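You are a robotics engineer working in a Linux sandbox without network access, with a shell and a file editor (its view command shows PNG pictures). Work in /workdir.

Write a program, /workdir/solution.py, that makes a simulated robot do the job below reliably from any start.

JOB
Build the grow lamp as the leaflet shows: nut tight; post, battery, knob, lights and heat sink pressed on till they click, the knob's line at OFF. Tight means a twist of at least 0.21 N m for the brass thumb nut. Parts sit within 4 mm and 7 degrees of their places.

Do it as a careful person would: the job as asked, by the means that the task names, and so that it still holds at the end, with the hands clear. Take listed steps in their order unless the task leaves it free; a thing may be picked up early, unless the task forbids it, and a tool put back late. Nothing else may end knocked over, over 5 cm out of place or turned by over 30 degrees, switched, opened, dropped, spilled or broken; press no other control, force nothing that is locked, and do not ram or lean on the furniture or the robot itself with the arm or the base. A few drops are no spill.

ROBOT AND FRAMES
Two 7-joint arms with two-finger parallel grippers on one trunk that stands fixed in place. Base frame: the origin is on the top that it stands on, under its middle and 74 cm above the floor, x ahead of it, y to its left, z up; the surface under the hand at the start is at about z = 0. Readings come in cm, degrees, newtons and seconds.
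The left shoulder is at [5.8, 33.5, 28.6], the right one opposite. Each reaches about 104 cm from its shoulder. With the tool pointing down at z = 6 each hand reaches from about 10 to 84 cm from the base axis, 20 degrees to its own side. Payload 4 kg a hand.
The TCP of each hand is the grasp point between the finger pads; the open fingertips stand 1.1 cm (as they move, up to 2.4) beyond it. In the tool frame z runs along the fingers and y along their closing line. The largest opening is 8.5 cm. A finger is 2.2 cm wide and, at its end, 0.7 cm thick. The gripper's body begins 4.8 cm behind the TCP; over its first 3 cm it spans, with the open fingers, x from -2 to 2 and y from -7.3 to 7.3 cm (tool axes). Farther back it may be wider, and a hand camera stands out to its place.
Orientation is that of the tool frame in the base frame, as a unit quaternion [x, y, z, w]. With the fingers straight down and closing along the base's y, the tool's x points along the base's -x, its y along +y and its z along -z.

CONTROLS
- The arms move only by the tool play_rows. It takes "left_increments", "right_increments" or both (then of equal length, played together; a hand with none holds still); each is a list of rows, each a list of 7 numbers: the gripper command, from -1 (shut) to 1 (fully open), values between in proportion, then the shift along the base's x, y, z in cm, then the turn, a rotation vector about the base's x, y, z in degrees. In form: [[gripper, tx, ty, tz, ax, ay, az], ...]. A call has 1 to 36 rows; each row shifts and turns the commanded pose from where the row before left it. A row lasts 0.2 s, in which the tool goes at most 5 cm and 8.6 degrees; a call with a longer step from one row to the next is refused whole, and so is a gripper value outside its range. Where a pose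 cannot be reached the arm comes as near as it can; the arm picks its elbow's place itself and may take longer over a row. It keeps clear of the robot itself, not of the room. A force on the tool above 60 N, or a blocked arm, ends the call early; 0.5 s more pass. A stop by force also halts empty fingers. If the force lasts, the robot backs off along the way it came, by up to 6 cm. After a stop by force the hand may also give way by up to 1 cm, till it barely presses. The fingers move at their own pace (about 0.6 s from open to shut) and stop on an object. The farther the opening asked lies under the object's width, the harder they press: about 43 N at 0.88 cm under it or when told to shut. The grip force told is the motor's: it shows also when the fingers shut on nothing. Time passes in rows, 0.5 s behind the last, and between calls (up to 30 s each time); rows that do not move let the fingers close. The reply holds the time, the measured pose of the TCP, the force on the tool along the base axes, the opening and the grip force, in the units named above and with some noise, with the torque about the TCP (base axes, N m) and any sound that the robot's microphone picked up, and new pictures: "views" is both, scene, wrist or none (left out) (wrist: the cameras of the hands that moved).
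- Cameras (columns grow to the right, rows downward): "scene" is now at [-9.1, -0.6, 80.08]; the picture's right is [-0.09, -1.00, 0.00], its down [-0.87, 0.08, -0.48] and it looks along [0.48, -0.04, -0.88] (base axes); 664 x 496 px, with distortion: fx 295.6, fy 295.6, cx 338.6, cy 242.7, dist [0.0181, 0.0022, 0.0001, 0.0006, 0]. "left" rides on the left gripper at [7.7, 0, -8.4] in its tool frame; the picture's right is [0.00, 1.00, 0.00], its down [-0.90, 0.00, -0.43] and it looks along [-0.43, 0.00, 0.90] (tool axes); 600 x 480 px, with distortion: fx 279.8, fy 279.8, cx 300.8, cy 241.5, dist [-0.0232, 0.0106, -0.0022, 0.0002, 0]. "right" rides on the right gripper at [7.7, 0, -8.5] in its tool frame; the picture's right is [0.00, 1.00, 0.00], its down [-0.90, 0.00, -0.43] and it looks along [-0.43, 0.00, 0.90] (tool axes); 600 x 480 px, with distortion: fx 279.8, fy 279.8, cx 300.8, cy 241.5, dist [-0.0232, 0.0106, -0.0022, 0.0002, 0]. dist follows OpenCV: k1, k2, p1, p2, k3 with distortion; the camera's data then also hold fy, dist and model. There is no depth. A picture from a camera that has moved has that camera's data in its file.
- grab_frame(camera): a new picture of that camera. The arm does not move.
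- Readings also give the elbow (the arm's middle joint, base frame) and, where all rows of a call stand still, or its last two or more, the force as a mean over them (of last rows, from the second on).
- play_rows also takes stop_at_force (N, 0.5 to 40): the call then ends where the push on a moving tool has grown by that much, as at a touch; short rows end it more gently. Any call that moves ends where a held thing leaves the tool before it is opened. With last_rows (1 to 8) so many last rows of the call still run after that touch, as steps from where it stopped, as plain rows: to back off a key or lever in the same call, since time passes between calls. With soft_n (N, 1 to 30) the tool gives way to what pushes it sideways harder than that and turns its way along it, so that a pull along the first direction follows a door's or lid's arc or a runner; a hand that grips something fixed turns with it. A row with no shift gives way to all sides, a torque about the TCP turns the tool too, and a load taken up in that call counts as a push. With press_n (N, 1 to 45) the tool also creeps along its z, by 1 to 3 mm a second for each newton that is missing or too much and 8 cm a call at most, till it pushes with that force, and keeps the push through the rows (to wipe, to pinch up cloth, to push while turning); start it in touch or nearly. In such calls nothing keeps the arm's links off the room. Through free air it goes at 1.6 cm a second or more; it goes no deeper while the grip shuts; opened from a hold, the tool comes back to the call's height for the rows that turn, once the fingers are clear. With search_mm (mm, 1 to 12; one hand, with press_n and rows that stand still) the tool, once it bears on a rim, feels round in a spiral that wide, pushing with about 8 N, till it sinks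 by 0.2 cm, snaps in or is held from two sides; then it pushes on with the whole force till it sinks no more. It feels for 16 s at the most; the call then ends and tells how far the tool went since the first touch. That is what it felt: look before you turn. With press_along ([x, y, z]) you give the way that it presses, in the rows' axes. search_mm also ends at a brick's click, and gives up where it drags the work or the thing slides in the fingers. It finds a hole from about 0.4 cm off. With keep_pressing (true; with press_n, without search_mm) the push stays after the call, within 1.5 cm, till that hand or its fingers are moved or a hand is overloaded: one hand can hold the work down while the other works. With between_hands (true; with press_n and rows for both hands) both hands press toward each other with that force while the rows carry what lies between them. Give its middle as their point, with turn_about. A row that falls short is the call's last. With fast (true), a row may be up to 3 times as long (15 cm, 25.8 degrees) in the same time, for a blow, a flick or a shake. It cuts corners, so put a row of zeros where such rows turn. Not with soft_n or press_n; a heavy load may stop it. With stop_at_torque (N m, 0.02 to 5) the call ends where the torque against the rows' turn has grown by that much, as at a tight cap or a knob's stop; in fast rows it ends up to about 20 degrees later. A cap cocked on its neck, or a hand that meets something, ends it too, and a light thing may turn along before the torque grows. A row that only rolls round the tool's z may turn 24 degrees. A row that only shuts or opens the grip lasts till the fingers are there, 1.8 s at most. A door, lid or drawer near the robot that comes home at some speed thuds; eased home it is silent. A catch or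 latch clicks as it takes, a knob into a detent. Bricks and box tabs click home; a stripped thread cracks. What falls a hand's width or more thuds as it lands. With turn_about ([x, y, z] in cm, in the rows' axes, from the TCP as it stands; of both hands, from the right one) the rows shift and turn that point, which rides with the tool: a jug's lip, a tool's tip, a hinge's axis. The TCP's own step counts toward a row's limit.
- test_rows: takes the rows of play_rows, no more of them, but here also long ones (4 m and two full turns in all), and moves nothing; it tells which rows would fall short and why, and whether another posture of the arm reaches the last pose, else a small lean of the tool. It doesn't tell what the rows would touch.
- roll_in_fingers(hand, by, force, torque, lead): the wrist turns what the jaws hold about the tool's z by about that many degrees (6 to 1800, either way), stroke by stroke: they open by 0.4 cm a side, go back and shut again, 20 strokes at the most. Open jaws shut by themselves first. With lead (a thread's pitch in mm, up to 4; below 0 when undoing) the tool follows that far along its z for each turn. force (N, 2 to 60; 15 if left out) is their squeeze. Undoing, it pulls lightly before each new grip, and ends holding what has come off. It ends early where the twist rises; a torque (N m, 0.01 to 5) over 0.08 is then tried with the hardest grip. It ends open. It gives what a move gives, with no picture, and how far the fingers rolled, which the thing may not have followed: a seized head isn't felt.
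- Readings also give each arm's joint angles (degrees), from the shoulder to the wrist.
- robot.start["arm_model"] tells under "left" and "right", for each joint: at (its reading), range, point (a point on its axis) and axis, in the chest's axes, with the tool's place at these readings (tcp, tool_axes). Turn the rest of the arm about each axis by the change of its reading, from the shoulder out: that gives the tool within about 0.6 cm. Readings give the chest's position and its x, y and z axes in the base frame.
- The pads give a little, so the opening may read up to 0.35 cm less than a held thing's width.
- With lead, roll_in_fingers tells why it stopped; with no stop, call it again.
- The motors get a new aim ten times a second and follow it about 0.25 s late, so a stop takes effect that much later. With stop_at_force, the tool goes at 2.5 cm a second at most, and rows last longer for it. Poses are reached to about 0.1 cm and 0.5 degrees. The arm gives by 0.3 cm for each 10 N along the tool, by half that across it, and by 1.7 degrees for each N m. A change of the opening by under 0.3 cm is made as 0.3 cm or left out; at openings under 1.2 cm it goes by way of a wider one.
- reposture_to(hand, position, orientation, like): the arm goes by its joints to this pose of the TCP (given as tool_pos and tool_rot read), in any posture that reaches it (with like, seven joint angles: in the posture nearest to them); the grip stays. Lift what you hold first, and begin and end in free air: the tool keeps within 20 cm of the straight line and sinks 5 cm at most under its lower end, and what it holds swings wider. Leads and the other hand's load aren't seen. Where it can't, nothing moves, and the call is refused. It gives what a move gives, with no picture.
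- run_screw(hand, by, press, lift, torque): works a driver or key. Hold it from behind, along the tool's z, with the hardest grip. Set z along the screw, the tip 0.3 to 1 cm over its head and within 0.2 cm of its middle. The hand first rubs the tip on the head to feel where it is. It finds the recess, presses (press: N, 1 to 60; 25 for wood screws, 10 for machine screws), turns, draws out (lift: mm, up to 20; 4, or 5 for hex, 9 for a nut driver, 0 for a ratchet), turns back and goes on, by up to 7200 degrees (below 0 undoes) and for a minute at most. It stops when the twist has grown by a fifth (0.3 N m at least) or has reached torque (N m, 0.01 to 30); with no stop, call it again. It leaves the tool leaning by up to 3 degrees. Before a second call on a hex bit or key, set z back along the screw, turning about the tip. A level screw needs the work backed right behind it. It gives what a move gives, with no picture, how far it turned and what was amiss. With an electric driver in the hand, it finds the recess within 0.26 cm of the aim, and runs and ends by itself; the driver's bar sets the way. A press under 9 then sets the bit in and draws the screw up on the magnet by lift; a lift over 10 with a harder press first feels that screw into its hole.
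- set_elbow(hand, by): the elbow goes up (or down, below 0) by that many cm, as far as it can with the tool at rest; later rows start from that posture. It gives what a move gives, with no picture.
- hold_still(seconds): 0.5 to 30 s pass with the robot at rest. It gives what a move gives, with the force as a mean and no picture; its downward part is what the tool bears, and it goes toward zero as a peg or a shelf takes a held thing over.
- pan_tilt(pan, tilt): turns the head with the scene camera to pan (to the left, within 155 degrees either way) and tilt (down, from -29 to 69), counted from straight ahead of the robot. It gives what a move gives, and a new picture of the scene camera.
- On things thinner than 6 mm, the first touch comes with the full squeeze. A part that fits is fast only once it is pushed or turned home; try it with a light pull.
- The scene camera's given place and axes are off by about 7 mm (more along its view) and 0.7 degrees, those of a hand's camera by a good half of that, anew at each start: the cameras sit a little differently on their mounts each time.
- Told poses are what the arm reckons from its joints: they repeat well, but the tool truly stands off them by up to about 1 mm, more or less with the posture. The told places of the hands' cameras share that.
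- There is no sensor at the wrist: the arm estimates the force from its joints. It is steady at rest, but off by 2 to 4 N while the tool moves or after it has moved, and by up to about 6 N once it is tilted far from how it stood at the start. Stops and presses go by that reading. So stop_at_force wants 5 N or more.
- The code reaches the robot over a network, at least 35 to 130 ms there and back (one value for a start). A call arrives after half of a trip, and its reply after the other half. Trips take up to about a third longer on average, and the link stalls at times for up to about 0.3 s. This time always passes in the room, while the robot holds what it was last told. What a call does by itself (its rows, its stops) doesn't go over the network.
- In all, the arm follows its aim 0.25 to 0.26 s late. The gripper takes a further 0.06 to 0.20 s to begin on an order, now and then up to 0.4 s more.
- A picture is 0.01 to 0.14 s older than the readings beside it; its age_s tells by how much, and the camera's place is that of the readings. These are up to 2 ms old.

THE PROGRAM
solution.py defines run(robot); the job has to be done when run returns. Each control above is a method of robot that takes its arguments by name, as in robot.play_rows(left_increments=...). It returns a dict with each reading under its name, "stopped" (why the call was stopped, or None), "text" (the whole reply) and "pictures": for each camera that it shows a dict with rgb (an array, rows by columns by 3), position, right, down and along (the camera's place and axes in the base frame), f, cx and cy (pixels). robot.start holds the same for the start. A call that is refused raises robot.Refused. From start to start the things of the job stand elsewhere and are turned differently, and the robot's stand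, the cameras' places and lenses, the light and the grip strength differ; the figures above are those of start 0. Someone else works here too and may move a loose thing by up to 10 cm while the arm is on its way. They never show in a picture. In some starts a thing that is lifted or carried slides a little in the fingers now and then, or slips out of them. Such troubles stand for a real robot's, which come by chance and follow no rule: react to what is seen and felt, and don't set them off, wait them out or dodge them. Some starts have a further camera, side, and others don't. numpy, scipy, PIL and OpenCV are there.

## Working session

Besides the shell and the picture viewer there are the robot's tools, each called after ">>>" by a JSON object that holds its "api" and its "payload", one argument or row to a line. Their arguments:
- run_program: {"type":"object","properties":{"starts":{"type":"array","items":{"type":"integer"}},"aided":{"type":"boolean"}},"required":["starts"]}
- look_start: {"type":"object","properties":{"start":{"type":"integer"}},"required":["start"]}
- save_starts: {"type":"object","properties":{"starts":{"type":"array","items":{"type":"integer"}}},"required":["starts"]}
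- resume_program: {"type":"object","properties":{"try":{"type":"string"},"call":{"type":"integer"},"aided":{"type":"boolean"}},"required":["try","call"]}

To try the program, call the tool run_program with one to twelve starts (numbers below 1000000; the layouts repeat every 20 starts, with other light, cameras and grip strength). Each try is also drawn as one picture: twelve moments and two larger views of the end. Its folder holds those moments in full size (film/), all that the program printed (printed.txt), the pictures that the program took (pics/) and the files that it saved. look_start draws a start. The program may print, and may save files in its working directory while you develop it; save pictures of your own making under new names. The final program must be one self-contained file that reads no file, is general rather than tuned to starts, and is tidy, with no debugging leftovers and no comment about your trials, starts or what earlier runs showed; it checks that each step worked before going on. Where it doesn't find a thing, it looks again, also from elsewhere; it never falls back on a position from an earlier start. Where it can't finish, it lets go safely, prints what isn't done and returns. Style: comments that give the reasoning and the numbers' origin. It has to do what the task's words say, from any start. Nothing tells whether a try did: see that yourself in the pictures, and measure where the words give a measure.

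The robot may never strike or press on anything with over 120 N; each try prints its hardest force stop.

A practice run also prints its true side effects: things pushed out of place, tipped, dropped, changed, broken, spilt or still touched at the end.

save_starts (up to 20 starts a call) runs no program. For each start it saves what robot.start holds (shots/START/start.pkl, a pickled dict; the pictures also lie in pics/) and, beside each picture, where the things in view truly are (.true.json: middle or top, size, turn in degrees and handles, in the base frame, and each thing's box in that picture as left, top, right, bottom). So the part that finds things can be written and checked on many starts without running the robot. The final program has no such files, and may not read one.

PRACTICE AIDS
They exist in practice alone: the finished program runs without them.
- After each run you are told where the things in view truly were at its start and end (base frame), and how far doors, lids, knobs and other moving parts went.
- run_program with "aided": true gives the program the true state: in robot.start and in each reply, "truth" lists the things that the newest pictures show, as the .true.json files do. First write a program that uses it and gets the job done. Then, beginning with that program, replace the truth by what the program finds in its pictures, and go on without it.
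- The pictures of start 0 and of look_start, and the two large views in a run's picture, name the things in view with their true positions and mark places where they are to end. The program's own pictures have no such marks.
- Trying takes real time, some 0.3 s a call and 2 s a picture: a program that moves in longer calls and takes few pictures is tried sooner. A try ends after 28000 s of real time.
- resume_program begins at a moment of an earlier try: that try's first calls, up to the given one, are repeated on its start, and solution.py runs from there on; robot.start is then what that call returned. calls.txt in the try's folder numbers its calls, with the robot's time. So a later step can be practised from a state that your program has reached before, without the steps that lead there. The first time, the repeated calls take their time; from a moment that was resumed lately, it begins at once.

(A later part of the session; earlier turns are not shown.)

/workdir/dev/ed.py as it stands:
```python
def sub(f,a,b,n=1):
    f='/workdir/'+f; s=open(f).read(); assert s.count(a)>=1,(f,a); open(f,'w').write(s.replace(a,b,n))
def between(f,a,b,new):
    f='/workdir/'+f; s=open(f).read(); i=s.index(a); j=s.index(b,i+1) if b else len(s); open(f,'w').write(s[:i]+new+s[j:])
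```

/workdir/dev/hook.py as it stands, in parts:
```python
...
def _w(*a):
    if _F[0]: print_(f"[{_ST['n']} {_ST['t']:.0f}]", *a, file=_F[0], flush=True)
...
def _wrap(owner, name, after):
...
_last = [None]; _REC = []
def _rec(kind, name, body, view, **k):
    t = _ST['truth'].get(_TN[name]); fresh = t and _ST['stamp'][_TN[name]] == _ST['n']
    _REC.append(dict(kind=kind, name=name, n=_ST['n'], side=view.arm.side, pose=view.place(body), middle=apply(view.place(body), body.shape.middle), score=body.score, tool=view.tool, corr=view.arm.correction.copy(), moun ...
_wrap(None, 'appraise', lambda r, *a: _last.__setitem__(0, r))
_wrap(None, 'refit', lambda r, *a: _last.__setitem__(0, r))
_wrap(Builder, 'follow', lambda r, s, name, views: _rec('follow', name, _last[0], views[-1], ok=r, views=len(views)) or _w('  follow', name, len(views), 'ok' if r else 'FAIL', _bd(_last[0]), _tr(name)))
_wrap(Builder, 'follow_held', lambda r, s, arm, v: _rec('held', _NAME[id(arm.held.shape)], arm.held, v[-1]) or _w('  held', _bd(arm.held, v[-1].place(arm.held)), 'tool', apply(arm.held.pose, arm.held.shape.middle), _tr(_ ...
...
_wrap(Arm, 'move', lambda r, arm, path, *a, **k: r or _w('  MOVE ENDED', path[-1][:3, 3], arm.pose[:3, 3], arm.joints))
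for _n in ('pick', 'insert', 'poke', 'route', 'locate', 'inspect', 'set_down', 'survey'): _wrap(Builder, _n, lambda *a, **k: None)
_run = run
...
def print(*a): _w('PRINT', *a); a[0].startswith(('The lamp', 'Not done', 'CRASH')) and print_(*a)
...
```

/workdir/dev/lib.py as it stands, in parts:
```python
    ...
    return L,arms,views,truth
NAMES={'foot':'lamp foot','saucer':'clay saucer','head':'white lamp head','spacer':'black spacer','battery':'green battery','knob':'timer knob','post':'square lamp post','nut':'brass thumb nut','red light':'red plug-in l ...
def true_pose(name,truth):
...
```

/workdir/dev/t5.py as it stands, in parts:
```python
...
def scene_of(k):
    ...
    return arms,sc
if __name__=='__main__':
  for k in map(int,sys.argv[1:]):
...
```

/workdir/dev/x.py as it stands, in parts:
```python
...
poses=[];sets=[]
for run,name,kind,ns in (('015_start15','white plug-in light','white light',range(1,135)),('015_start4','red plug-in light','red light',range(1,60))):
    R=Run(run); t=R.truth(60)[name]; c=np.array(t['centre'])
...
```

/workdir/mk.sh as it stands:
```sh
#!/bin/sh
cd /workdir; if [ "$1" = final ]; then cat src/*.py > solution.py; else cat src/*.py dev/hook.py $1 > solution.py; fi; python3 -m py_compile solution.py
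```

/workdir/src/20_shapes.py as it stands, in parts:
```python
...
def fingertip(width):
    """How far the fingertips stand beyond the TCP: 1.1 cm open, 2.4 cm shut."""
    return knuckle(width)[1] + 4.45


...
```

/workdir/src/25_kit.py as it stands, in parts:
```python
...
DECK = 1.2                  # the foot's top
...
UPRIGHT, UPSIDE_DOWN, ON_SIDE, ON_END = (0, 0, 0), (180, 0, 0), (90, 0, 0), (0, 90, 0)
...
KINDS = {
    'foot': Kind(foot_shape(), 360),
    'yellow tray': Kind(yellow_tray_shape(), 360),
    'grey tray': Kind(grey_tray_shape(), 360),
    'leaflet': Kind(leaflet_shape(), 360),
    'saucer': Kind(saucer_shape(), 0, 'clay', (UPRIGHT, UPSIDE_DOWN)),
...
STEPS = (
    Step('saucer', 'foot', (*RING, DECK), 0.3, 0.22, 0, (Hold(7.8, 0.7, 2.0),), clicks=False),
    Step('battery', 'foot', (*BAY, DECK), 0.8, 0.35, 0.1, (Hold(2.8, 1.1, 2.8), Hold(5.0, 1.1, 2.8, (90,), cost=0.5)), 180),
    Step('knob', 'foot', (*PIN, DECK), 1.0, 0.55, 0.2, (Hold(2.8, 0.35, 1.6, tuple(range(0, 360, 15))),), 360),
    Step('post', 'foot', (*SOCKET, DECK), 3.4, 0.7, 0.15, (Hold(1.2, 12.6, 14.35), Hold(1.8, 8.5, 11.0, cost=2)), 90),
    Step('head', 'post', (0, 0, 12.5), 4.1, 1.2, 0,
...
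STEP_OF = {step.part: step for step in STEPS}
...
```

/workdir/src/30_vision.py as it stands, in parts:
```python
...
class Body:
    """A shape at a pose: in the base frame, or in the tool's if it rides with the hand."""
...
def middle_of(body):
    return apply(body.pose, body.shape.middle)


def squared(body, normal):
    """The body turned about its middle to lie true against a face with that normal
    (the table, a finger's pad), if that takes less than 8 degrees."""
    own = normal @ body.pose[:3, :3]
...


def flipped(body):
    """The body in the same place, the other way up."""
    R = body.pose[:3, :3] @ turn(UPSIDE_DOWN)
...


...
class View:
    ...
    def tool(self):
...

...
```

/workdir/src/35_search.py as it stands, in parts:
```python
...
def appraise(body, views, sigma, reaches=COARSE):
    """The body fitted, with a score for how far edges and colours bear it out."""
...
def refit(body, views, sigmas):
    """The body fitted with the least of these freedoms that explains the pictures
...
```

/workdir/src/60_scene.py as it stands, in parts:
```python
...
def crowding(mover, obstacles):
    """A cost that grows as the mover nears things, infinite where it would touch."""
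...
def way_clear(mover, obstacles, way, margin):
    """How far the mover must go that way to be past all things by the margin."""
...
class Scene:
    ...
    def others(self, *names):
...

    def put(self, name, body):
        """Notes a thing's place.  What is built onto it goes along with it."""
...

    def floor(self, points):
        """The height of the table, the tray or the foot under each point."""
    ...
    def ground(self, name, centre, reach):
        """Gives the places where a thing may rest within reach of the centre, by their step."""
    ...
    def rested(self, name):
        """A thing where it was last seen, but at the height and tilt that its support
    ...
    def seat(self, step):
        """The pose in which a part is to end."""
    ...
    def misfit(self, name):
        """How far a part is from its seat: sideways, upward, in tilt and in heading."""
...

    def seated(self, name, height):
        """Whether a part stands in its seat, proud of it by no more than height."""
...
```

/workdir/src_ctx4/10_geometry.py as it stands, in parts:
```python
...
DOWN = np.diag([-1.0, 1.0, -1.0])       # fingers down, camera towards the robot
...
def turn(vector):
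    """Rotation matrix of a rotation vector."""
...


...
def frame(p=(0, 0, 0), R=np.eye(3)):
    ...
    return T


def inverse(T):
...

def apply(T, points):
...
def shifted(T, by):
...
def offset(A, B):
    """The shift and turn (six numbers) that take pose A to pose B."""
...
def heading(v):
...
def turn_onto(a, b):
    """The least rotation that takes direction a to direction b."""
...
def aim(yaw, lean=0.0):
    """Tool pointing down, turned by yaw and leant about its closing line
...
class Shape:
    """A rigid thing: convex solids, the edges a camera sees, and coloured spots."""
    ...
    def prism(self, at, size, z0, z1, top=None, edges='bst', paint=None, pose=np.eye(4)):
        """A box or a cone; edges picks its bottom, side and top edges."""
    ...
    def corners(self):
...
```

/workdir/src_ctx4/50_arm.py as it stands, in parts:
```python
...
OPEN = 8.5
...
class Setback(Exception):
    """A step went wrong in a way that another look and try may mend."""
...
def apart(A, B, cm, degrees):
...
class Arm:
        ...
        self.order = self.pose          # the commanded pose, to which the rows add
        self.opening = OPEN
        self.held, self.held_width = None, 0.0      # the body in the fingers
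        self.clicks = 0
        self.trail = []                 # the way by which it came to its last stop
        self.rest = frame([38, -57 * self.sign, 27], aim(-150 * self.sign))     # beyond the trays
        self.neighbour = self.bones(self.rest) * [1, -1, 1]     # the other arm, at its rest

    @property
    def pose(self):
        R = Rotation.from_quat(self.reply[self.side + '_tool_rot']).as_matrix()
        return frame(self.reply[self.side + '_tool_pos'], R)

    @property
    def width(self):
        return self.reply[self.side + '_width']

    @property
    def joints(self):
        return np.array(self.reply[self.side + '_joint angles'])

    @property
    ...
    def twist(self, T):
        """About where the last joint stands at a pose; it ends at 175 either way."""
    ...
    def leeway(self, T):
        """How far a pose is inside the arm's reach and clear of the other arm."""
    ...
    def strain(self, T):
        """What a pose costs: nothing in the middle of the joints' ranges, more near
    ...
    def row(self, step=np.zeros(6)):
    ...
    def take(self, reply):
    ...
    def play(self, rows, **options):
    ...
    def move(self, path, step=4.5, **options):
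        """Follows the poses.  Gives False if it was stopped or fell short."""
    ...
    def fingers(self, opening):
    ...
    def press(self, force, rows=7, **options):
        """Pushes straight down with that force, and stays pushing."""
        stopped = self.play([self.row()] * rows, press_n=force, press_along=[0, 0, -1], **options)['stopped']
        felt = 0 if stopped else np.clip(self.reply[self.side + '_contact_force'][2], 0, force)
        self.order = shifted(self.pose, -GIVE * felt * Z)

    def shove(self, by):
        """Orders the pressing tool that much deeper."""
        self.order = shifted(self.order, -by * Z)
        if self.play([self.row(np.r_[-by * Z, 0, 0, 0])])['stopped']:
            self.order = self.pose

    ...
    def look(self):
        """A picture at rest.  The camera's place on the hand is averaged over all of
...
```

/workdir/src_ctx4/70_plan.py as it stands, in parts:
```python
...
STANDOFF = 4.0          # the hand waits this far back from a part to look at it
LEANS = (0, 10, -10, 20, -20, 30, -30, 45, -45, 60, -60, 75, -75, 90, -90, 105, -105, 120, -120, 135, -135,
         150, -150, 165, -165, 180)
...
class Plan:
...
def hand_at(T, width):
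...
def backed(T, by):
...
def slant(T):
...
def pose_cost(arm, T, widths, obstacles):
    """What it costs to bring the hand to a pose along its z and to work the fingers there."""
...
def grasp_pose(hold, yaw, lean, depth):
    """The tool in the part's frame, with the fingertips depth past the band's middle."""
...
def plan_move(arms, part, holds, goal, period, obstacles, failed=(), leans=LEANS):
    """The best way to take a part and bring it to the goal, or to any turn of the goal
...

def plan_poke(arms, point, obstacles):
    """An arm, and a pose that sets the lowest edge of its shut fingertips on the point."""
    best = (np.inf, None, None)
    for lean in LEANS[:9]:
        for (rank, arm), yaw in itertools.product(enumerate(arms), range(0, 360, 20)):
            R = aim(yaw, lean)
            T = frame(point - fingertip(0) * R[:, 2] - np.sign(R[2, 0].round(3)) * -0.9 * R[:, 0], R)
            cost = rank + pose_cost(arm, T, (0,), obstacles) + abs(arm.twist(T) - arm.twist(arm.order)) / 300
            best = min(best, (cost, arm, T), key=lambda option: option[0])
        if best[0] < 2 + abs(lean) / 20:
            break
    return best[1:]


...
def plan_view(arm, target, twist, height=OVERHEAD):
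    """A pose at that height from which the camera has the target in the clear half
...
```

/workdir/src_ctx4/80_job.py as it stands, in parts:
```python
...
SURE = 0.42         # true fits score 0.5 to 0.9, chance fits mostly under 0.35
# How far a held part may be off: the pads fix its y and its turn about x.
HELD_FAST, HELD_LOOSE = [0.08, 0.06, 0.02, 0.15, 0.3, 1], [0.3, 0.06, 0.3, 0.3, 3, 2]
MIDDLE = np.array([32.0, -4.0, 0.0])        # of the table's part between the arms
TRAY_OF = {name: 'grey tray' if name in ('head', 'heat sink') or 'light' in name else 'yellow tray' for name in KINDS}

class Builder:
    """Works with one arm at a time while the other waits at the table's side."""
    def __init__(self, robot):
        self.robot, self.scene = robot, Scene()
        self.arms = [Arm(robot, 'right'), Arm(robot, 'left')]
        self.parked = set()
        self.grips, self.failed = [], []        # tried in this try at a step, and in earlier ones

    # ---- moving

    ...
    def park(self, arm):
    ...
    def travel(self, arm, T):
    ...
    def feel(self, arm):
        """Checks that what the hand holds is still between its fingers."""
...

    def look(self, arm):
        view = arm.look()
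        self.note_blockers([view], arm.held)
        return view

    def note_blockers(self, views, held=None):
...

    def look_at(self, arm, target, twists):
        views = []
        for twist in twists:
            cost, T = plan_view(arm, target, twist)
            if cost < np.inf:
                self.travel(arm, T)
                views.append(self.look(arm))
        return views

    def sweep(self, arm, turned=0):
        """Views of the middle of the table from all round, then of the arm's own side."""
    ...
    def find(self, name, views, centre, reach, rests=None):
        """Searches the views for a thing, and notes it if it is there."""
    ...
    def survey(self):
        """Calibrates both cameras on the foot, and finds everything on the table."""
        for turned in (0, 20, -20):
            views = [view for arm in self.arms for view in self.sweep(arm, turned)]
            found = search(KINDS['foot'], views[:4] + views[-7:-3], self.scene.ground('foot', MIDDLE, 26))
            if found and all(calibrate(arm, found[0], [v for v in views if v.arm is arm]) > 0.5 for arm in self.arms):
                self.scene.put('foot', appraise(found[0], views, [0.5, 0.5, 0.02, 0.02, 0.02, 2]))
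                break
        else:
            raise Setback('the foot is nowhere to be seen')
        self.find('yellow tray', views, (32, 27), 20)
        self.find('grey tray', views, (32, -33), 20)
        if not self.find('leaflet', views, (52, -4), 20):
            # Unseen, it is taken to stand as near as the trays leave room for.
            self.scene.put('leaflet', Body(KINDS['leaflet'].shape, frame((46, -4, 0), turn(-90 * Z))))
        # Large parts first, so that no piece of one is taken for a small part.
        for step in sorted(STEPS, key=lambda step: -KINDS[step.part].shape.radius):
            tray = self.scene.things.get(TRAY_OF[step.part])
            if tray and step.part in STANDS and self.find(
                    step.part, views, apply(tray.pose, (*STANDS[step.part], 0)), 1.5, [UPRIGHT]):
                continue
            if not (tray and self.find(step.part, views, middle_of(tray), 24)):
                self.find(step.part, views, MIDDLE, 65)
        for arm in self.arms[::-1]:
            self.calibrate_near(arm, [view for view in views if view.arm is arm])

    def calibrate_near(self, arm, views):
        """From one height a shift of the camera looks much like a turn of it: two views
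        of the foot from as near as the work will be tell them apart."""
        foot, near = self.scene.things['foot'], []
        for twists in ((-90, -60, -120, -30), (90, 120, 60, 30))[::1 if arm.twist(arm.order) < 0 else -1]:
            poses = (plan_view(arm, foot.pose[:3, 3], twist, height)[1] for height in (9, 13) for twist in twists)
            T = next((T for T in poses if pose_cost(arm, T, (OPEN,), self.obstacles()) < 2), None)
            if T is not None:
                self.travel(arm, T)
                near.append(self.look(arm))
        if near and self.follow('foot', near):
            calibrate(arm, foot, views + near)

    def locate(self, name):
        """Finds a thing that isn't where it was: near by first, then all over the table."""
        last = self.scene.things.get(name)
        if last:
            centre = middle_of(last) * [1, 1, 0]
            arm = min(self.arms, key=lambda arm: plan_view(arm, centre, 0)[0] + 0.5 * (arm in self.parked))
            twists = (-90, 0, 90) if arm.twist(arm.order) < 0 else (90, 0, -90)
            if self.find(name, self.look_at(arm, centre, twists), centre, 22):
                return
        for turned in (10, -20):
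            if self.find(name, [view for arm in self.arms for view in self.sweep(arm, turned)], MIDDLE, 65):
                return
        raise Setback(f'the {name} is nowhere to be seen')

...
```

```bash
cd /workdir/dev && python3 - <<'E'
from ed import *
f='src/80_job.py'
between(f,"# How far a held part","MIDDLE =",
"""# How far a thing may be from where it was last seen (three shifts, three turns):
STANDING = [0.3, 0.3, 0.03, 0.15, 0.15, 2]          # squarely on its support,
LEANING = [0.3, 0.3, 0.3, 3, 3, 3]                  # on or against something else,
HELD = [0.08, 0.06, 0.02, 0.15, 0.3, 1]             # fast in the fingers (tool axes)
""")
sub(f,"""        self.grips, self.failed = [], []        # tried in this try at a step, and in earlier ones
""","""        self.grips, self.failed = [], []        # tried in this try at a step, and in earlier ones
        self.clicks_before, self.pokes = 0, 0   # of the step in hand
""")
sub(f,"""        # Large parts first, so that no piece of one is taken for a small part.
        for step in sorted(STEPS, key=lambda step: -KINDS[step.part].shape.radius):
""","""        # Large parts first, so that no piece of one is taken for a small part, and the
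        # knob before the white light, from which only its line tells it.
        for step in sorted(STEPS, key=lambda step: -round(KINDS[step.part].shape.radius)):
""")
between(f,"    def locate(self, name)",None,
'''    def look_round(self, centre, arm=None):
        """Three views of a place from above."""
        arm = arm or min(self.arms, key=lambda arm: plan_view(arm, centre, 0)[0] + 0.5 * (arm in self.parked))
        return self.look_at(arm, centre, (-90, 0, 90) if arm.twist(arm.order) < 0 else (90, 0, -90))

    def locate(self, name, arm=None):
        """Finds a thing that isn't where it was: near by first, then all over the table."""
        last = self.scene.things.get(name)
        if last:
            centre = middle_of(last) * [1, 1, 0]
            if self.find(name, self.look_round(centre, arm), centre, 22):
                return
        for turned in (10, -20):
            views = [view for arm in ([arm] if arm else self.arms) for view in self.sweep(arm, turned)]
            if self.find(name, views, MIDDLE, 65):
                return
        raise Setback(f'the {name} is nowhere to be seen')

    def follow(self, name, views):
        """Fits a thing anew from where it was.  Gives whether it is there still."""
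        self.note_blockers(views)
        last, fixed = self.scene.rested(name), name == 'foot' or name in self.scene.built
        body = refit(last, views, (STANDING,) if fixed else (STANDING, LEANING))
        if name == 'nut':
            body = max(body, appraise(flipped(last), views, STANDING), key=lambda body: body.score)
        if body.score > SURE:
            self.scene.put(name, body)
        return body.score > SURE

    def follow_held(self, arm, views):
        """Measures how the part lies in the fingers.  One camera tells its depth and tilt
        less well than the table did on which it stood, so these stand unless it has slid:
        that is downward, and only a long part also swings."""
        self.feel(arm)
        self.note_blockers(views)
        held, down = arm.held, -views[-1].tool[2, :3] * [1, 0, 1]
        long = held.shape.radius > 5
        slid = [0.1 + 0.3 * abs(down[0]), 0.06, 0.1 + 0.3 * abs(down[2]), 0.3, 3 if long else 0.5, 2]
        best = refit(held, views, (HELD, slid))
        if best.score < max(SURE, 0.7 * held.score):
            pivot = frame(Z * (fingertip(arm.width) - 0.5))
            for drop, tilt in itertools.product((0, 0.5, 1.0, 1.5), (0, -7, 7, -15, 15, -25, 25) if long else (0,)):
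                T = shifted(pivot @ frame(R=turn(tilt * Y)) @ inverse(pivot) @ held.pose, drop * down)
                other = appraise(Body(held.shape, T, True), views, slid)
                if other.score > 1.15 * best.score + 0.04:
                    best = other
        if best.score > 0.3:
            arm.held = best

    def follow_carrier(self, step, views):
        """Fits what is to carry a part.  The post's heading is better told by the foot's."""
        if step.on == 'post':
            self.follow('foot', views)
        return self.follow(step.on, views)

    # ---- taking and leaving

    def resting_poses(self, name, rests):
        """Poses in which a part may be left, for each free place, nearest first: one with room
        all round that both arms reach with the tool upright."""
        part = self.scene.things[name]
        shape = part.shape
        room = Shape().prism(O, np.ptp(shape.corners[:, :2], axis=0).max() / 2 + 4, 0.15, 30, edges='')
        turns = [turn(yaw * Z) @ turn(rest) for rest in rests for yaw in range(0, 360, 15)]
        spots = self.scene.ground(name, MIDDLE, 42)(4.0)
        for p in sorted(spots, key=lambda p: np.linalg.norm(p - middle_of(part))):
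            if (16 < p[0] < 46 and p[2] < DECK and max(arm.strain(frame(p + 3 * Z, aim(180))) for arm in self.arms) < 0.5
                    and crowding(Body(room, frame(p)), self.obstacles(name)) < np.inf):
                yield [frame(p - R @ shape.middle - ((shape.corners - shape.middle) @ R[2]).min() * Z, R) for R in turns]

    def choose(self, step):
        """A plan to seat the part, or to leave it somewhere from where that is easier;
        and whether it is the first of these."""
        part, obstacles = self.scene.things[step.part], self.obstacles(step.part)
        plan = None
        if part.pose[2, 2] > 0.7 or step.part != 'knob':        # a lying knob doesn't show its line
            goals = [shifted(self.scene.seat(step), step.proud * Z) @ spin for spin in step.spins]
            leans = (0,) if step.part == 'nut' else LEANS       # the wrist must spin the nut about its axis
            plan = plan_move(self.arms, step, part, goals, obstacles, self.failed, leans)
        if plan and (plan.cost < 6.5 or step.part == 'post'):   # the post would hardly stand on the table
            return plan, True
        # One grip turns a part by a quarter, so an overturned one is first stood on its edge.
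        rests = (UPRIGHT,) if part.pose[2, 2] > -0.5 else (ON_END, np.negative(ON_END))
        for goals in itertools.islice(self.resting_poses(step.part, rests), 3):
            detour = plan_move(self.arms, step, part, goals, obstacles, self.failed)
            if detour and not (plan and plan.cost < detour.cost + 1):
                return detour, False
        if plan:
            return plan, True
        raise Setback('no grip reaches it')

    def grip(self, name, plan):
        """Shuts the fingers on the part.  Gives False if it wasn't where it had been planned for."""
        arm, things = plan.arm, self.scene.things
        planned = things[name].pose
        arm.opening = min(plan.opening, OPEN)
        self.grips.append((arm, planned @ plan.grasp))
        self.travel(arm, backed(planned @ plan.grasp, STANDOFF))
        views = [arm.look()]
        if not self.follow(name, views):
            self.locate(name)
            return False
        seen = things[name].pose
        if not STEP_OF[name].period:        # a round part may be taken at any heading
            seen = frame(seen[:3, 3], turn_onto(planned[:3, 2], seen[:3, 2]) @ planned[:3, :3])
        if apart(planned @ plan.grasp, seen @ plan.grasp, 0.7, 12):
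            return False
        T = seen @ plan.grasp
        if not arm.move([backed(T, STANDOFF), T], 1.0, stop_at_force=10):
            arm.move([backed(arm.order, 0.2)])
        views.append(arm.look())
        there = self.follow(name, views[1:]) and self.follow(name, views)
        held = inverse(views[1].tool) @ things[name].pose
        aim_error = apply(held, plan.hold.middle) - apply(inverse(plan.grasp), plan.hold.middle)
        if not there or np.abs(aim_error).max() > 0.45:
            arm.move([backed(arm.order, STANDOFF)], 2.0)
            raise Setback('it is not between the fingers')
        if np.abs(aim_error[:2]).max() > 0.08:
            aim_error[2] = 0
            arm.move([shifted(arm.order, arm.order[:3, :3] @ aim_error)])
            held = shifted(held, -aim_error)
        arm.fingers(0)
        if not -0.4 < arm.width - plan.hold.width < 0.25:
            self.let_go(arm, plan.opening)
            raise Setback('the fingers missed it')
        held = shifted(held, -apply(held, plan.hold.middle)[1] * Y)
        arm.held, arm.held_width = squared(Body(things.pop(name).shape, held, True), Y), arm.width
        return True

    def let_go(self, arm, opening):
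        arm.fingers(opening)
        arm.held = None
        # The first row takes back what a press has left of its push.
        arm.move([arm.pose, backed(arm.pose, 1.0), backed(arm.pose, STANDOFF)], 2.5)

    def set_down(self, arm, name, goal):
        """Leaves the held part at the goal."""
        self.travel(arm, shifted(goal @ inverse(arm.held.pose), 2 * Z))
        self.follow_held(arm, [arm.look()])
        T = goal @ inverse(arm.held.pose)
        arm.move([shifted(T, 1.5 * Z), shifted(T, 0.3 * Z)], 1.0, stop_at_force=12)
        self.touch_down(arm, 6)
        self.scene.put(name, Body(arm.held.shape, frame((arm.pose @ arm.held.pose)[:3, 3], goal[:3, :3])))
        self.let_go(arm, arm.width + 1.6)

    def put_away(self, arm, name):
        """Leaves the held part at a free place, upright if the grip allows it."""
        self.scene.things[name] = Body(arm.held.shape, arm.pose @ arm.held.pose)
        places = list(itertools.islice(self.resting_poses(name, KINDS[name].rests + (ON_END,)), 3))
        del self.scene.things[name]
        for goals in places:
            cost, k = min((pose_cost(arm, goal @ inverse(arm.held.pose), (arm.width, arm.width + 1.6), self.obstacles())
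                           + 3 * (1 - goal[2, 2]), k) for k, goal in enumerate(goals))
            if cost < np.inf:
                return self.set_down(arm, name, goals[k])
        raise Setback('there is no place to leave it')

    # ---- fitting a part

    def tool_for(self, arm, step, near):
        """The tool's pose that brings the held part into its seat, closest to the given one."""
        goal, held = self.scene.seat(step), near @ arm.held.pose
        if step.period:
            goal = min((goal @ spin for spin in step.spins), key=lambda T: np.linalg.norm(offset(held, T)[3:]))
        else:
            goal = frame(goal[:3, 3], turn_onto(held[:3, 2], Z) @ held[:3, :3])
        return goal @ inverse(arm.held.pose)

    def line_up(self, arm, step, T):
        """Brings the held part over its seat, by pictures that show both.  The first is
        taken from the side, as the part may hide the seat from above."""
        hover, views = (step.entry + 0.9) * Z, []
        for _ in range(7):
            T = self.tool_for(arm, step, T)
            if not views:
                asides = [shifted(T, hover + Z + side * T[:3, 1]) for side in (3.5, -3.5, 0)]
                self.travel(arm, min(asides, key=lambda P: arm.strain(P) + 3 * (P is asides[2])
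                                     + way_clear(hand_at(P, arm.width), self.obstacles(), Z, 1)))
            else:
                arm.move([shifted(T, hover + 0.5 * Z)] * (len(views) == 1) + [shifted(T, hover)], 1.5)
            views.append(arm.look())
            self.follow_held(arm, views[-2:])
            if not self.follow_carrier(step, views):
                self.locate('foot', arm)
                views = []
                continue
            T = self.tool_for(arm, step, T)
            if len(views) > 1 and not apart(views[-1].tool @ arm.held.pose, shifted(T, hover) @ arm.held.pose,
                                            0.05 + 0.05 * len(views), 1.5):
                return T
        raise Setback(f'it does not come over its seat on the {step.on}')

    def bear_down(self, arm, force):
        """Presses down till the tool sinks no more."""
        for _ in range(4):
            z = arm.pose[2, 3]
            arm.press(force)
            if z - arm.pose[2, 3] < 0.25 or arm.reply['stopped']:
                break
        self.feel(arm)

    def touch_down(self, arm, force):
        """The same from free air, where a slanting tool may feel up to 6 N already."""
        self.bear_down(arm, force + np.clip(arm.upward_force - 1, 0, 5))

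    def insert(self, arm, step, T):
        """Lowers the part into its seat with a light push."""
        for _ in range(2):
            T = self.line_up(arm, step, T)
            arm.move([shifted(T, (step.entry + 0.15) * Z)], 1.0, stop_at_force=15)
            self.touch_down(arm, 8)
            if arm.pose[2, 3] - T[2, 3] > step.lodged and not self.clicked():
                arm.press(12, search_mm=3)
                arm.yield_to_sides()
                self.bear_down(arm, 10)
            height = arm.pose[2, 3] - T[2, 3]
            if height < step.lodged or self.clicked():
                if height > step.proud + 0.25 and not step.clicks:
                    self.bear_down(arm, 16)
                return
            arm.move([arm.pose, shifted(arm.pose, (step.entry + 1) * Z)], 1.0)
        raise Setback('it does not go in')

    def clicked(self):
        return sum(arm.clicks for arm in self.arms) > self.clicks_before

    def press_home(self, arm, forces):
        for force in forces:
            if not self.clicked():
                arm.press(force)

    def poke(self, name):
        """Presses a part home with the shut fingertips, which can't slide on it as a grip does."""
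        body = self.scene.things[name]
        top = apply(body.pose, (0, 0, body.shape.corners[:, 2].max()))
        arm, T = plan_poke(sorted(self.arms, key=lambda arm: arm in self.parked), top + 0.2 * Z, self.obstacles(name))
        self.pokes += 1
        if arm is None:
            raise Setback('no finger reaches it')
        arm.opening = 0
        self.travel(arm, shifted(T, 2.5 * Z))
        arm.move([shifted(T, 0.4 * Z)], 1.0, stop_at_force=12)
        self.touch_down(arm, 10)
        self.press_home(arm, (22, 32, 40, 45))
        if not self.clicked():
            arm.shove(0.25)     # the force is read up to 4 N high, and a tight fit takes 45: add some 8 N
        arm.move([arm.pose, shifted(arm.pose, STANDOFF * Z)], 3.0)

    def tighten(self, arm):
        """Spins the nut down its 1.25 mm thread, six turns in all.  Asks for 0.35 N m, well
        over the 0.21 that count as tight, and well under the 0.6 at which the pads slip."""
        arm.held = None
        for torque in (0.35,) * 4 + (0.27,):
            z = arm.pose[2, 3]
            stopped = arm.take(self.robot.roll_in_fingers(
                hand=arm.side, by=1080, force=15, torque=torque, lead=1.25))['stopped']
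            if stopped or arm.pose[2, 3] > z + 0.1:
                break
        arm.order, arm.opening = arm.pose, arm.width
        return 'twist' in (stopped or '')

    def release(self, arm, step):
        """Lets go of a part in its seat, and makes it fast if the grip can.  Gives whether it is."""
        name, width = step.part, arm.held_width
        if step.clicks and slant(arm.pose) < 25:
            # Above some 30 N a part slides in the fingers; on the post they bear on its collar.
            self.press_home(arm, (18, 28, 38, 45) if width < 1.5 else (18, 28))
        self.feel(arm)
        self.scene.put(name, Body(arm.held.shape, self.tool_for(arm, step, arm.pose) @ arm.held.pose))
        fast = self.tighten(arm) if name == 'nut' else self.clicked() or not step.clicks
        self.let_go(arm, width + 1.3)
        return fast

    def inspect(self, step):
        """Checks in pictures that a part sits in its seat; if it isn't there, finds it."""
        arm = next(arm for arm in self.arms if arm not in self.parked)
        views = [arm.look()]
        for again in (False, True):
            if again:
                views = self.look_round(self.scene.seat(step)[:3, 3], arm)
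            if not self.follow_carrier(step, views) and again:
                self.locate('foot', arm)
            seen = self.follow(step.part, views)
            if seen and self.scene.seated(step.part, 0.35):
                return
        if not seen:
            self.locate(step.part)
        raise Setback('it does not sit in its seat')

    def turn_in_seat(self, step):
        """Takes a part again without lifting it, to tighten the nut or to set the knob."""
        part = self.scene.things[step.part]
        goals = [self.scene.seat(step) @ spin for spin in step.spins]
        plan = plan_move(self.arms, step, part, goals, self.obstacles(step.part), self.failed, (0,))
        if not plan:
            raise Setback('no grip reaches it')
        if not self.grip(step.part, plan):
            return False
        if step.period:
            arm = plan.arm
            arm.move([frame(arm.order[:3, 3], self.tool_for(arm, step, arm.order)[:3, :3])], stop_at_torque=0.5)
        return self.release(plan.arm, step)

    def mount(self, step):
        """One try at a step.  Gives True when the part is in its seat and fast."""
        name = step.part
        if name not in self.scene.things:
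            self.locate(name)
        if not (self.clicked() or self.scene.seated(name, step.lodged) and (step.clicks or name == 'nut')):
            plan, direct = self.choose(step)
            if not self.grip(name, plan):
                return False
            arm = plan.arm
            arm.move([shifted(arm.order, 1.0 * Z)], 1.0)
            self.follow_held(arm, [arm.look()])
            if not direct:
                self.set_down(arm, name, plan.goal)
                return False
            self.insert(arm, step, plan.goal @ plan.grasp)
            fast = self.release(arm, step)
        elif name == 'nut' or name == 'knob' and self.clicked():
            fast = self.turn_in_seat(step)
        else:
            fast = False
        if step.clicks and not self.clicked():
            self.poke(name)
        self.inspect(step)
        if not (fast or self.clicked()):
            raise Setback('it is not fast')
        if name == 'knob' and abs(self.scene.misfit(name)[3]) > 4.5:
            raise Setback('its line is not at OFF')
        return True

    def recover(self, name):
        """After a setback: nothing in the hands, and the part's place known."""
        for arm in self.arms:
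            if arm.held and arm.width > arm.held_width - 0.5:
                self.put_away(arm, name)
            elif arm.held:
                self.scene.put(name, Body(arm.held.shape, arm.pose @ arm.held.pose))
                arm.held = None
                arm.move([arm.pose, shifted(arm.pose, 3 * Z)])
                arm.opening = OPEN
                self.locate(name)

    def build(self):
        self.survey()
        for step in STEPS:
            self.failed, self.pokes = [], 0
            self.clicks_before = sum(arm.clicks for arm in self.arms)
            for _ in range(12):
                self.grips = []
                try:
                    self.recover(step.part)
                    if self.mount(step):
                        break
                except (Setback, self.robot.Refused) as setback:
                    print(f'{step.part}: {setback}')
                    self.failed += self.grips
            else:
                raise Setback(f'the {step.part} would not go on')
            self.scene.built.append(step.part)

    def finish(self):
        """Leaves both hands empty and clear of the work."""
        for arm in sorted(self.arms, key=lambda arm: not arm.held):
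            try:
                if arm.held:
                    self.recover(next(step.part for step in STEPS if step.part not in self.scene.built))
                self.park(arm)
            except (Setback, self.robot.Refused) as trouble:
                print(f'The {arm.side} arm is not parked: {trouble}.')


def run(robot):
    builder = Builder(robot)
    try:
        builder.build()
    except (Setback, robot.Refused) as trouble:
        print(f'Stopped: {trouble}.')
    builder.finish()
    missing = [step.part for step in STEPS if step.part not in builder.scene.built]
    print('Not done: ' + ', '.join(missing) if missing else 'The lamp is built.')
''')
between(f,"    def look(self, arm):","    def look_at",
'''    def note_blockers(self, views):
        """Tells the views which known things may hide others."""
        for view in views:
            view.blockers = self.scene.others() + ([view.arm.held] if view.arm.held else [])

''')
sub(f,"views.append(self.look(arm))","views.append(arm.look())")
sub(f,"near.append(self.look(arm))","near.append(arm.look())")
g='src/50_arm.py'
sub(g,"""    @property
    def joints(self):""","""    @property
    def upward_force(self):
        return self.reply[self.side + '_contact_force'][2]

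    @property
    def joints(self):""")
sub(g,"np.clip(self.reply[self.side + '_contact_force'][2], 0, force)","np.clip(self.upward_force, 0, force)")
sub(g,"stopped = self.play([self.row()] * rows, press_n=force,","stopped = self.play([self.row()] * rows, press_n=float(force),")
sub(g,"    def shove(self, by):",'''    def yield_to_sides(self):
        """Takes off the sideways load that a search may leave."""
        if np.hypot(*self.reply[self.side + '_contact_force'][:2]) > 6:
            self.press(10, soft_n=4)

    def shove(self, by):''')
sub('dev/hook.py',"('pick', 'insert', 'poke', 'route', 'locate', 'inspect', 'set_down', 'survey')","('grip', 'insert', 'poke', 'route', 'locate', 'inspect', 'set_down', 'put_away', 'survey')")
sub('dev/hook.py',"_wrap(None, 'refit', lambda r, *a: _last.__setitem__(0, r))","_wrap(None, 'refit', lambda r, *a: _last.__setitem__(0, r))\n_wrap(Builder, 'inspect', lambda r, s, st: _w('  misfit', np.array(s.scene.misfit(st.part))))")
sub('dev/hook.py',"_wrap(Builder, 'follow', lambda r, s, name, views: _rec(","_wrap(Builder, 'follow', lambda r, s, name, views: (r and _last.__setitem__(0, s.scene.things[name])) or _rec(")
E
cd /workdir && ./mk.sh && grep -n "self.look(" src/*.py; sed -n 55,125p src/80_job.py
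```

```text
    def feel(self, arm):
        """Checks that what the hand holds is still between its fingers."""
        if arm.held and arm.width < arm.held_width - 0.5:
            raise Setback('it slipped out of the fingers')

    # ---- seeing

    def note_blockers(self, views):
        """Tells the views which known things may hide others."""
        for view in views:
            view.blockers = self.scene.others() + ([view.arm.held] if view.arm.held else [])

    def look_at(self, arm, target, twists):
        views = []
        for twist in twists:
            cost, T = plan_view(arm, target, twist)
            if cost < np.inf:
                self.travel(arm, T)
                views.append(arm.look())
        return views

    def sweep(self, arm, turned=0):
        """Views of the middle of the table from all round, then of the arm's own side."""
        views = self.look_at(arm, MIDDLE, np.array([-125, -45, 45, 125]) + turned)
        for x, y, twist in ((31, 24, 50), (28, 33, 0), (31, 45, -40)):
            views += self.look_at(arm, np.array([x, -y * arm.sign, 0.0]), [twist + turned])
        return views

    def find(self, name, views, centre, reach, rests=None):
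        """Searches the views for a thing, and notes it if it is there."""
        self.note_blockers(views)
        found = search(KINDS[name], views, self.scene.ground(name, centre, reach), rests)
        if found and found[0].score > SURE:
            self.scene.put(name, found[0])
            return True
        return False

    def survey(self):
        """Calibrates both cameras on the foot, and finds everything on the table."""
        for turned in (0, 20, -20):
            views = [view for arm in self.arms for view in self.sweep(arm, turned)]
            found = search(KINDS['foot'], views[:4] + views[-7:-3], self.scene.ground('foot', MIDDLE, 26))
            if found and all(calibrate(arm, found[0], [v for v in views if v.arm is arm]) > 0.5 for arm in self.arms):
                self.scene.put('foot', appraise(found[0], views, [0.5, 0.5, 0.02, 0.02, 0.02, 2]))
                break
        else:
            raise Setback('the foot is nowhere to be seen')
        self.find('yellow tray', views, (32, 27), 20)
        self.find('grey tray', views, (32, -33), 20)
        if not self.find('leaflet', views, (52, -4), 20):
            # Unseen, it is taken to stand as near as the trays leave room for.
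            self.scene.put('leaflet', Body(KINDS['leaflet'].shape, frame((46, -4, 0), turn(-90 * Z))))
        # Large parts first, so that no piece of one is taken for a small part, and the
        # knob before the white light, from which only its line tells it.
        for step in sorted(STEPS, key=lambda step: -round(KINDS[step.part].shape.radius)):
            tray = self.scene.things.get(TRAY_OF[step.part])
            if tray and step.part in STANDS and self.find(
                    step.part, views, apply(tray.pose, (*STANDS[step.part], 0)), 1.5, [UPRIGHT]):
                continue
            if not (tray and self.find(step.part, views, middle_of(tray), 24)):
                self.find(step.part, views, MIDDLE, 65)
        for arm in self.arms[::-1]:
            self.calibrate_near(arm, [view for view in views if view.arm is arm])

    def calibrate_near(self, arm, views):
        """From one height a shift of the camera looks much like a turn of it: two views
        of the foot from as near as the work will be tell them apart."""
        foot, near = self.scene.things['foot'], []
        for twists in ((-90, -60, -120, -30), (90, 120, 60, 30))[::1 if arm.twist(arm.order) < 0 else -1]:
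            poses = (plan_view(arm, foot.pose[:3, 3], twist, height)[1] for height in (9, 13) for twist in twists)
            T = next((T for T in poses if pose_cost(arm, T, (OPEN,), self.obstacles()) < 2), None)
```

```bash
cd /workdir/dev && python3 - <<'E'
from ed import *
f='src/80_job.py'
sub(f,"""        if not (self.clicked() or self.scene.seated(name, step.lodged) and (step.clicks or name == 'nut')):
            plan, direct = self.choose(step)
""","""        in_seat = self.scene.seated(name, step.lodged)
        if not in_seat or not (name == 'nut' or self.clicked() or step.clicks and self.pokes < 2):
            self.clicks_before, self.pokes = sum(arm.clicks for arm in self.arms), 0
            plan, direct = self.choose(step)
""")
sub(f,"max(arm.strain(frame(p + 3 * Z, aim(180))) for arm in self.arms) < 0.5","any(arm.leeway(frame(p + 3 * Z, DOWN)) > 4 for arm in self.arms)")
sub(f,"""one with room
        all round that both arms reach with the tool upright.""","""one with room
        all round, in easy reach.""")
E
cat > t7.py <<'E'
"""detour planning on true scenes: t7.py layout part [rest]"""
from t5 import *
def setup(k,part):
    arms,sc=scene_of(k); b=Builder.__new__(Builder); b.arms=arms; b.scene=sc; b.failed=[]; b.parked=set()
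    for st in STEPS:
        if st.part==part: return b,st
        sc.put(st.part,Body(KINDS[st.part].shape,sc.seat(st))); sc.built.append(st.part)
def chain(b,st):
    out=[]
    for i in range(4):
        t=time.time()
        try: p,direct=b.choose(st)
        except Setback as e: out.append(str(e)); break
        body=b.scene.things[st.part]; tip=apply(p.grasp,(0,0,fingertip(p.hold.width)))-p.hold.middle
        out.append(f"{p.arm.side[0]} sl{slant(body.pose@p.grasp):.0f}>{slant(p.goal@p.grasp):.0f} c{p.cost:.1f} d{tip@p.grasp[:3,2]:.2f} s{tip@p.grasp[:3,0]:.1f} to{apply(p.goal,body.shape.middle).round(0)} {time.time()-t:.0f}s")
        if direct: break
        b.scene.put(st.part,Body(body.shape,p.goal))
    return ' | '.join(out)
def lay(b,st,rest,yaw,at=None):
    body=b.scene.things[st.part]; sh=body.shape; R=turn(yaw*Z)@turn(rest); m=middle_of(body) if at is None else np.array(at,float); m[2]=b.scene.floor(m[None])[0]
    b.scene.put(st.part,Body(sh,frame(m-R@sh.middle-((sh.corners-sh.middle)@R[2]).min()*Z,R)))
if __name__=='__main__':
    for k,part,ax in ((4,'red light',[-0.07,1,0]),(15,'white light',[.35,-.94,0])):
        b,st=setup(k,part); lay(b,st,ON_SIDE,heading(ax)+90); print(k,part,b.scene.things[part].pose[:3,2],chain(b,st),flush=True)
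    for k,part,rest,yaw,at in ((4,'nut',UPSIDE_DOWN,0,None),(0,'nut',UPSIDE_DOWN,0,None),(5,'nut',ON_SIDE,30,None),(1,'knob',UPSIDE_DOWN,0,None),(2,'knob',ON_SIDE,70,None),(3,'blue light',UPSIDE_DOWN,0,(22,-15,0)),(6,'heat sink',UPSIDE_DOWN,80,None),(7,'head',UPSIDE_DOWN,90,None),(8,'post',(88,0,0),90,(30,12,0)),(9,'spacer',ON_SIDE,10,(20,10,0)),(10,'battery',ON_SIDE,40,None)):
        b,st=setup(k,part); lay(b,st,rest,yaw,at); print(k,part,rest,chain(b,st),flush=True)
E
cd /workdir && timeout 550 python3 dev/t7.py
```

```text
4 red light [-0.07  1.    0.  ] l sl33>60 c7.6 d0.03 s0.0 to[22.  3. 16.] 83s
15 white light [ 0.35 -0.94  0.  ] r sl47>45 c8.1 d0.20 s-0.6 to[ 42. -42.   2.] 30s | r sl0>0 c1.5 d0.53 s0.0 to[ 30. -18.  16.] 1s
4 nut (180, 0, 0) r sl45>45 c7.5 d0.03 s0.6 to[22. 22.  2.] 35s | r sl47>45 c8.2 d0.03 s-0.0 to[22. 22.  1.] 11s | r sl0>0 c0.8 d0.50 s0.0 to[16.  2. 18.] 1s
0 nut (180, 0, 0) r sl45>45 c7.2 d0.03 s0.6 to[22. 22.  2.] 40s | r sl47>45 c8.0 d0.03 s-0.0 to[22. 22.  1.] 14s | r sl0>0 c0.8 d0.50 s0.0 to[34.  4. 18.] 1s
5 nut (90, 0, 0) r sl61>30 c7.8 d-0.02 s0.6 to[26. 30.  1.] 9s | r sl0>0 c0.8 d0.50 s0.0 to[31. 12. 18.] 1s
1 knob (180, 0, 0) l sl30>61 c8.2 d-0.21 s0.5 to[38. 30.  2.] 180s | no grip reaches it
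2 knob (90, 0, 0) r sl30>60 c7.1 d0.38 s0.6 to[34. 26.  1.] 32s | r sl0>0 c1.0 d0.62 s0.0 to[23. -5.  2.] 0s
```

```bash
cd /workdir/dev && python3 - <<'E'
from ed import *
f='src/80_job.py'
between(f,"        if plan and (plan.cost < 6.5 or step.part == 'post'):","    def grip(",
'''        upright = part.pose[2, 2] > 0.7
        if plan and (plan.cost < 6.5 or upright and self.detours or step.part == 'post'):
            return plan, True           # the post would hardly stand on the table
        # One grip turns a part by a quarter, so an overturned one is first stood on its
        # edge, in a way that leaves its top side open to the next grip.
        overturned = part.pose[2, 2] < -0.5
        rests = (ON_END, np.negative(ON_END)) if overturned else (UPRIGHT,)
        for goals in itertools.islice(self.resting_poses(step.part, rests), 6):
            if overturned:
                goals = [goal for goal in goals if open_to_grip(self.arms, step.holds[0], goal, obstacles)]
            detour = goals and plan_move(self.arms, step, part, goals, obstacles, self.failed)
            if detour and not (plan and plan.cost + 2 < detour.cost):
                return detour, False
        if plan:
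            return plan, True
        raise Setback('no grip reaches it')

''')
sub(f,"self.clicks_before, self.pokes = 0, 0   # of the step in hand","self.clicks_before, self.pokes, self.detours = 0, 0, 0      # of the step in hand")
sub(f,"""                self.set_down(arm, name, plan.goal)
""","""                self.set_down(arm, name, plan.goal)
                self.detours += 1
""")
sub(f,"self.failed, self.pokes = [], 0","self.failed, self.pokes, self.detours = [], 0, 0")
sub(f,"for yaw in range(0, 360, 15)]\n        spots","for yaw in range(0, 360, 30)]\n        spots")
g='src/70_plan.py'
sub(g,"(0, 0.55, -0.55) if","(0, 0.3, -0.3, 0.6, -0.6) if")
between(g,"        for arm in arms:\n            placing, k","    return best if best.arm",
'''        for arm in arms:
            taking, spin, room = np.inf, None, None
            for turned, (gap, tight) in itertools.product(spins, ((1.8, 0), (0.9, 0.5))):
                T = part.pose @ turned @ grasp
                total = cost + tight + sum(1.5 for other, P in failed if other is arm and not apart(P, T, 3, 40))
                if total + slant(T) / 20 < min(taking, best.cost - there / 20):
                    total += pose_cost(arm, T, (hold.width, hold.width + gap), obstacles)
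                    if total < taking:
                        taking, spin, room = total, turned, gap
            for goal in goals:
                if taking + slant(goal @ grasp) / 20 + 0.2 < best.cost:
                    total = taking + pose_cost(arm, goal @ grasp, (hold.width, hold.width + 1.2), obstacles)
                    if total < best.cost:
                        best = Plan(arm, hold, spin @ grasp, hold.width + room, goal @ inverse(spin), total)
''')
sub(g,"hold.cost + cost, hold,\n","hold.cost + cost, there, hold,\n")
sub(g,"for least, cost, hold, grasp in","for least, cost, there, hold, grasp in")
sub(g,"def plan_poke",'''def open_to_grip(arms, hold, pose, obstacles):
    """Whether a part standing on its edge can be taken from its top side, at half a slant."""
    T = min((pose @ grasp_pose(hold, 0, lean, -0.2, 0) for lean in (45, -45)), key=slant)
    return any(pose_cost(arm, P, (hold.width + 1.2,), obstacles) < 4.5
               for arm in arms for P in (T, T @ frame(R=turn(180 * Z))))


def plan_poke''')
sub('dev/t7.py',"b.parked=set()","b.parked=set(); b.detours=0")
E
cd /workdir && (timeout 570 python3 dev/t7.py > view/a.txt & timeout 500 python3 dev/t5.py 0 5 13 18 > view/b.txt; wait; cat view/a.txt view/b.txt)
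```

```text
4 red light [-0.07  1.    0.  ] l sl33>60 c7.6 d0.03 s0.0 to[22.  3. 16.] 63s
15 white light [ 0.35 -0.94  0.  ] r sl47>45 c7.9 d0.35 s-0.6 to[ 42. -42.   2.] 9s | r sl0>0 c1.5 d0.53 s0.0 to[ 30. -18.  16.] 1s
4 nut (180, 0, 0) l sl45>45 c7.5 d0.03 s-0.6 to[ 38. -10.   2.] 110s | l sl30>60 c7.6 d0.32 s0.6 to[ 38. -10.   1.] 9s | r sl0>0 c0.8 d0.50 s0.0 to[16.  2. 18.] 0s
0 nut (180, 0, 0) r sl45>45 c7.3 d0.03 s0.6 to[ 38. -26.   2.] 140s | r sl47>45 c7.8 d0.03 s0.0 to[ 38. -26.   1.] 19s | r sl0>0 c0.9 d0.50 s0.0 to[34.  4. 18.] 1s
5 nut (90, 0, 0) r sl61>30 c7.8 d-0.02 s0.6 to[26. 30.  1.] 12s | r sl0>0 c0.8 d0.50 s0.0 to[31. 12. 18.] 0s
1 knob (180, 0, 0) no grip reaches it
2 knob (90, 0, 0) no grip reaches it
3 blue light (180, 0, 0) l sl45>45 c8.2 d0.05 s-0.6 to[ 38. -34.   2.] 81s | r sl45>45 c5.9 d0.50 s-0.0 to[38.  6.  1.] 22s | r sl0>0 c0.8 d0.53 s0.0 to[26. -7. 16.] 1s
6 heat sink (180, 0, 0) no grip reaches it
7 head (180, 0, 0) no grip reaches it
8 post (88, 0, 0) r sl28>60 c9.7 d0.89 s-0.6 to[43.  8. 10.] 1s
0 sauc:l0/0.0/1.1 batt:r0/0.0/0.8 knob:r0/0.0/1.4 post:r0/0.0/0.4 head:l0/0.0/1.0 spac:r0/-0.0/2.5 nut:r0/-0.0/0.8 red :l0/0.0/1.4 blue:l0/0.0/1.7 whit:l10/0.2/3.2 heat:l0/0.0/0.9 6s
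5 sauc:l0/0.0/0.9 batt:r0/0.0/0.8 knob:l0/0.0/1.7 post:l0/0.0/0.6 head:r0/0.0/1.0 spac:r10/0.2/3.9 nut:r0/-0.0/1.0 red :l0/0.0/1.5 blue:l0/0.0/1.2 whit:r0/0.0/2.2 heat:l0/0.0/0.7 8s
13 sauc:r0/0.0/1.0 batt:r0/0.0/0.8 knob:r0/0.0/1.0 post:r0/0.0/0.4 head:r0/0.0/1.2 spac:r0/-0.0/2.2 nut:r0/-0.0/0.8 red :l0/0.0/1.7 blue:l0/0.3/2.3 whit:r20/0.2/4.0 heat:l10/-0.1/1.8 7s
18 sauc:l0/0.0/1.2 batt:r0/0.0/0.8 knob:r0/0.0/1.3 post:r0/0.0/0.4 head:r0/0.0/1.2 spac:r10/0.2/3.7 nut:r0/-0.0/1.2 red :l0/0.0/0.9 blue:l0/0.0/1.6 whit:r20/0.2/4.4 heat:l0/0.0/0.7 8s
```

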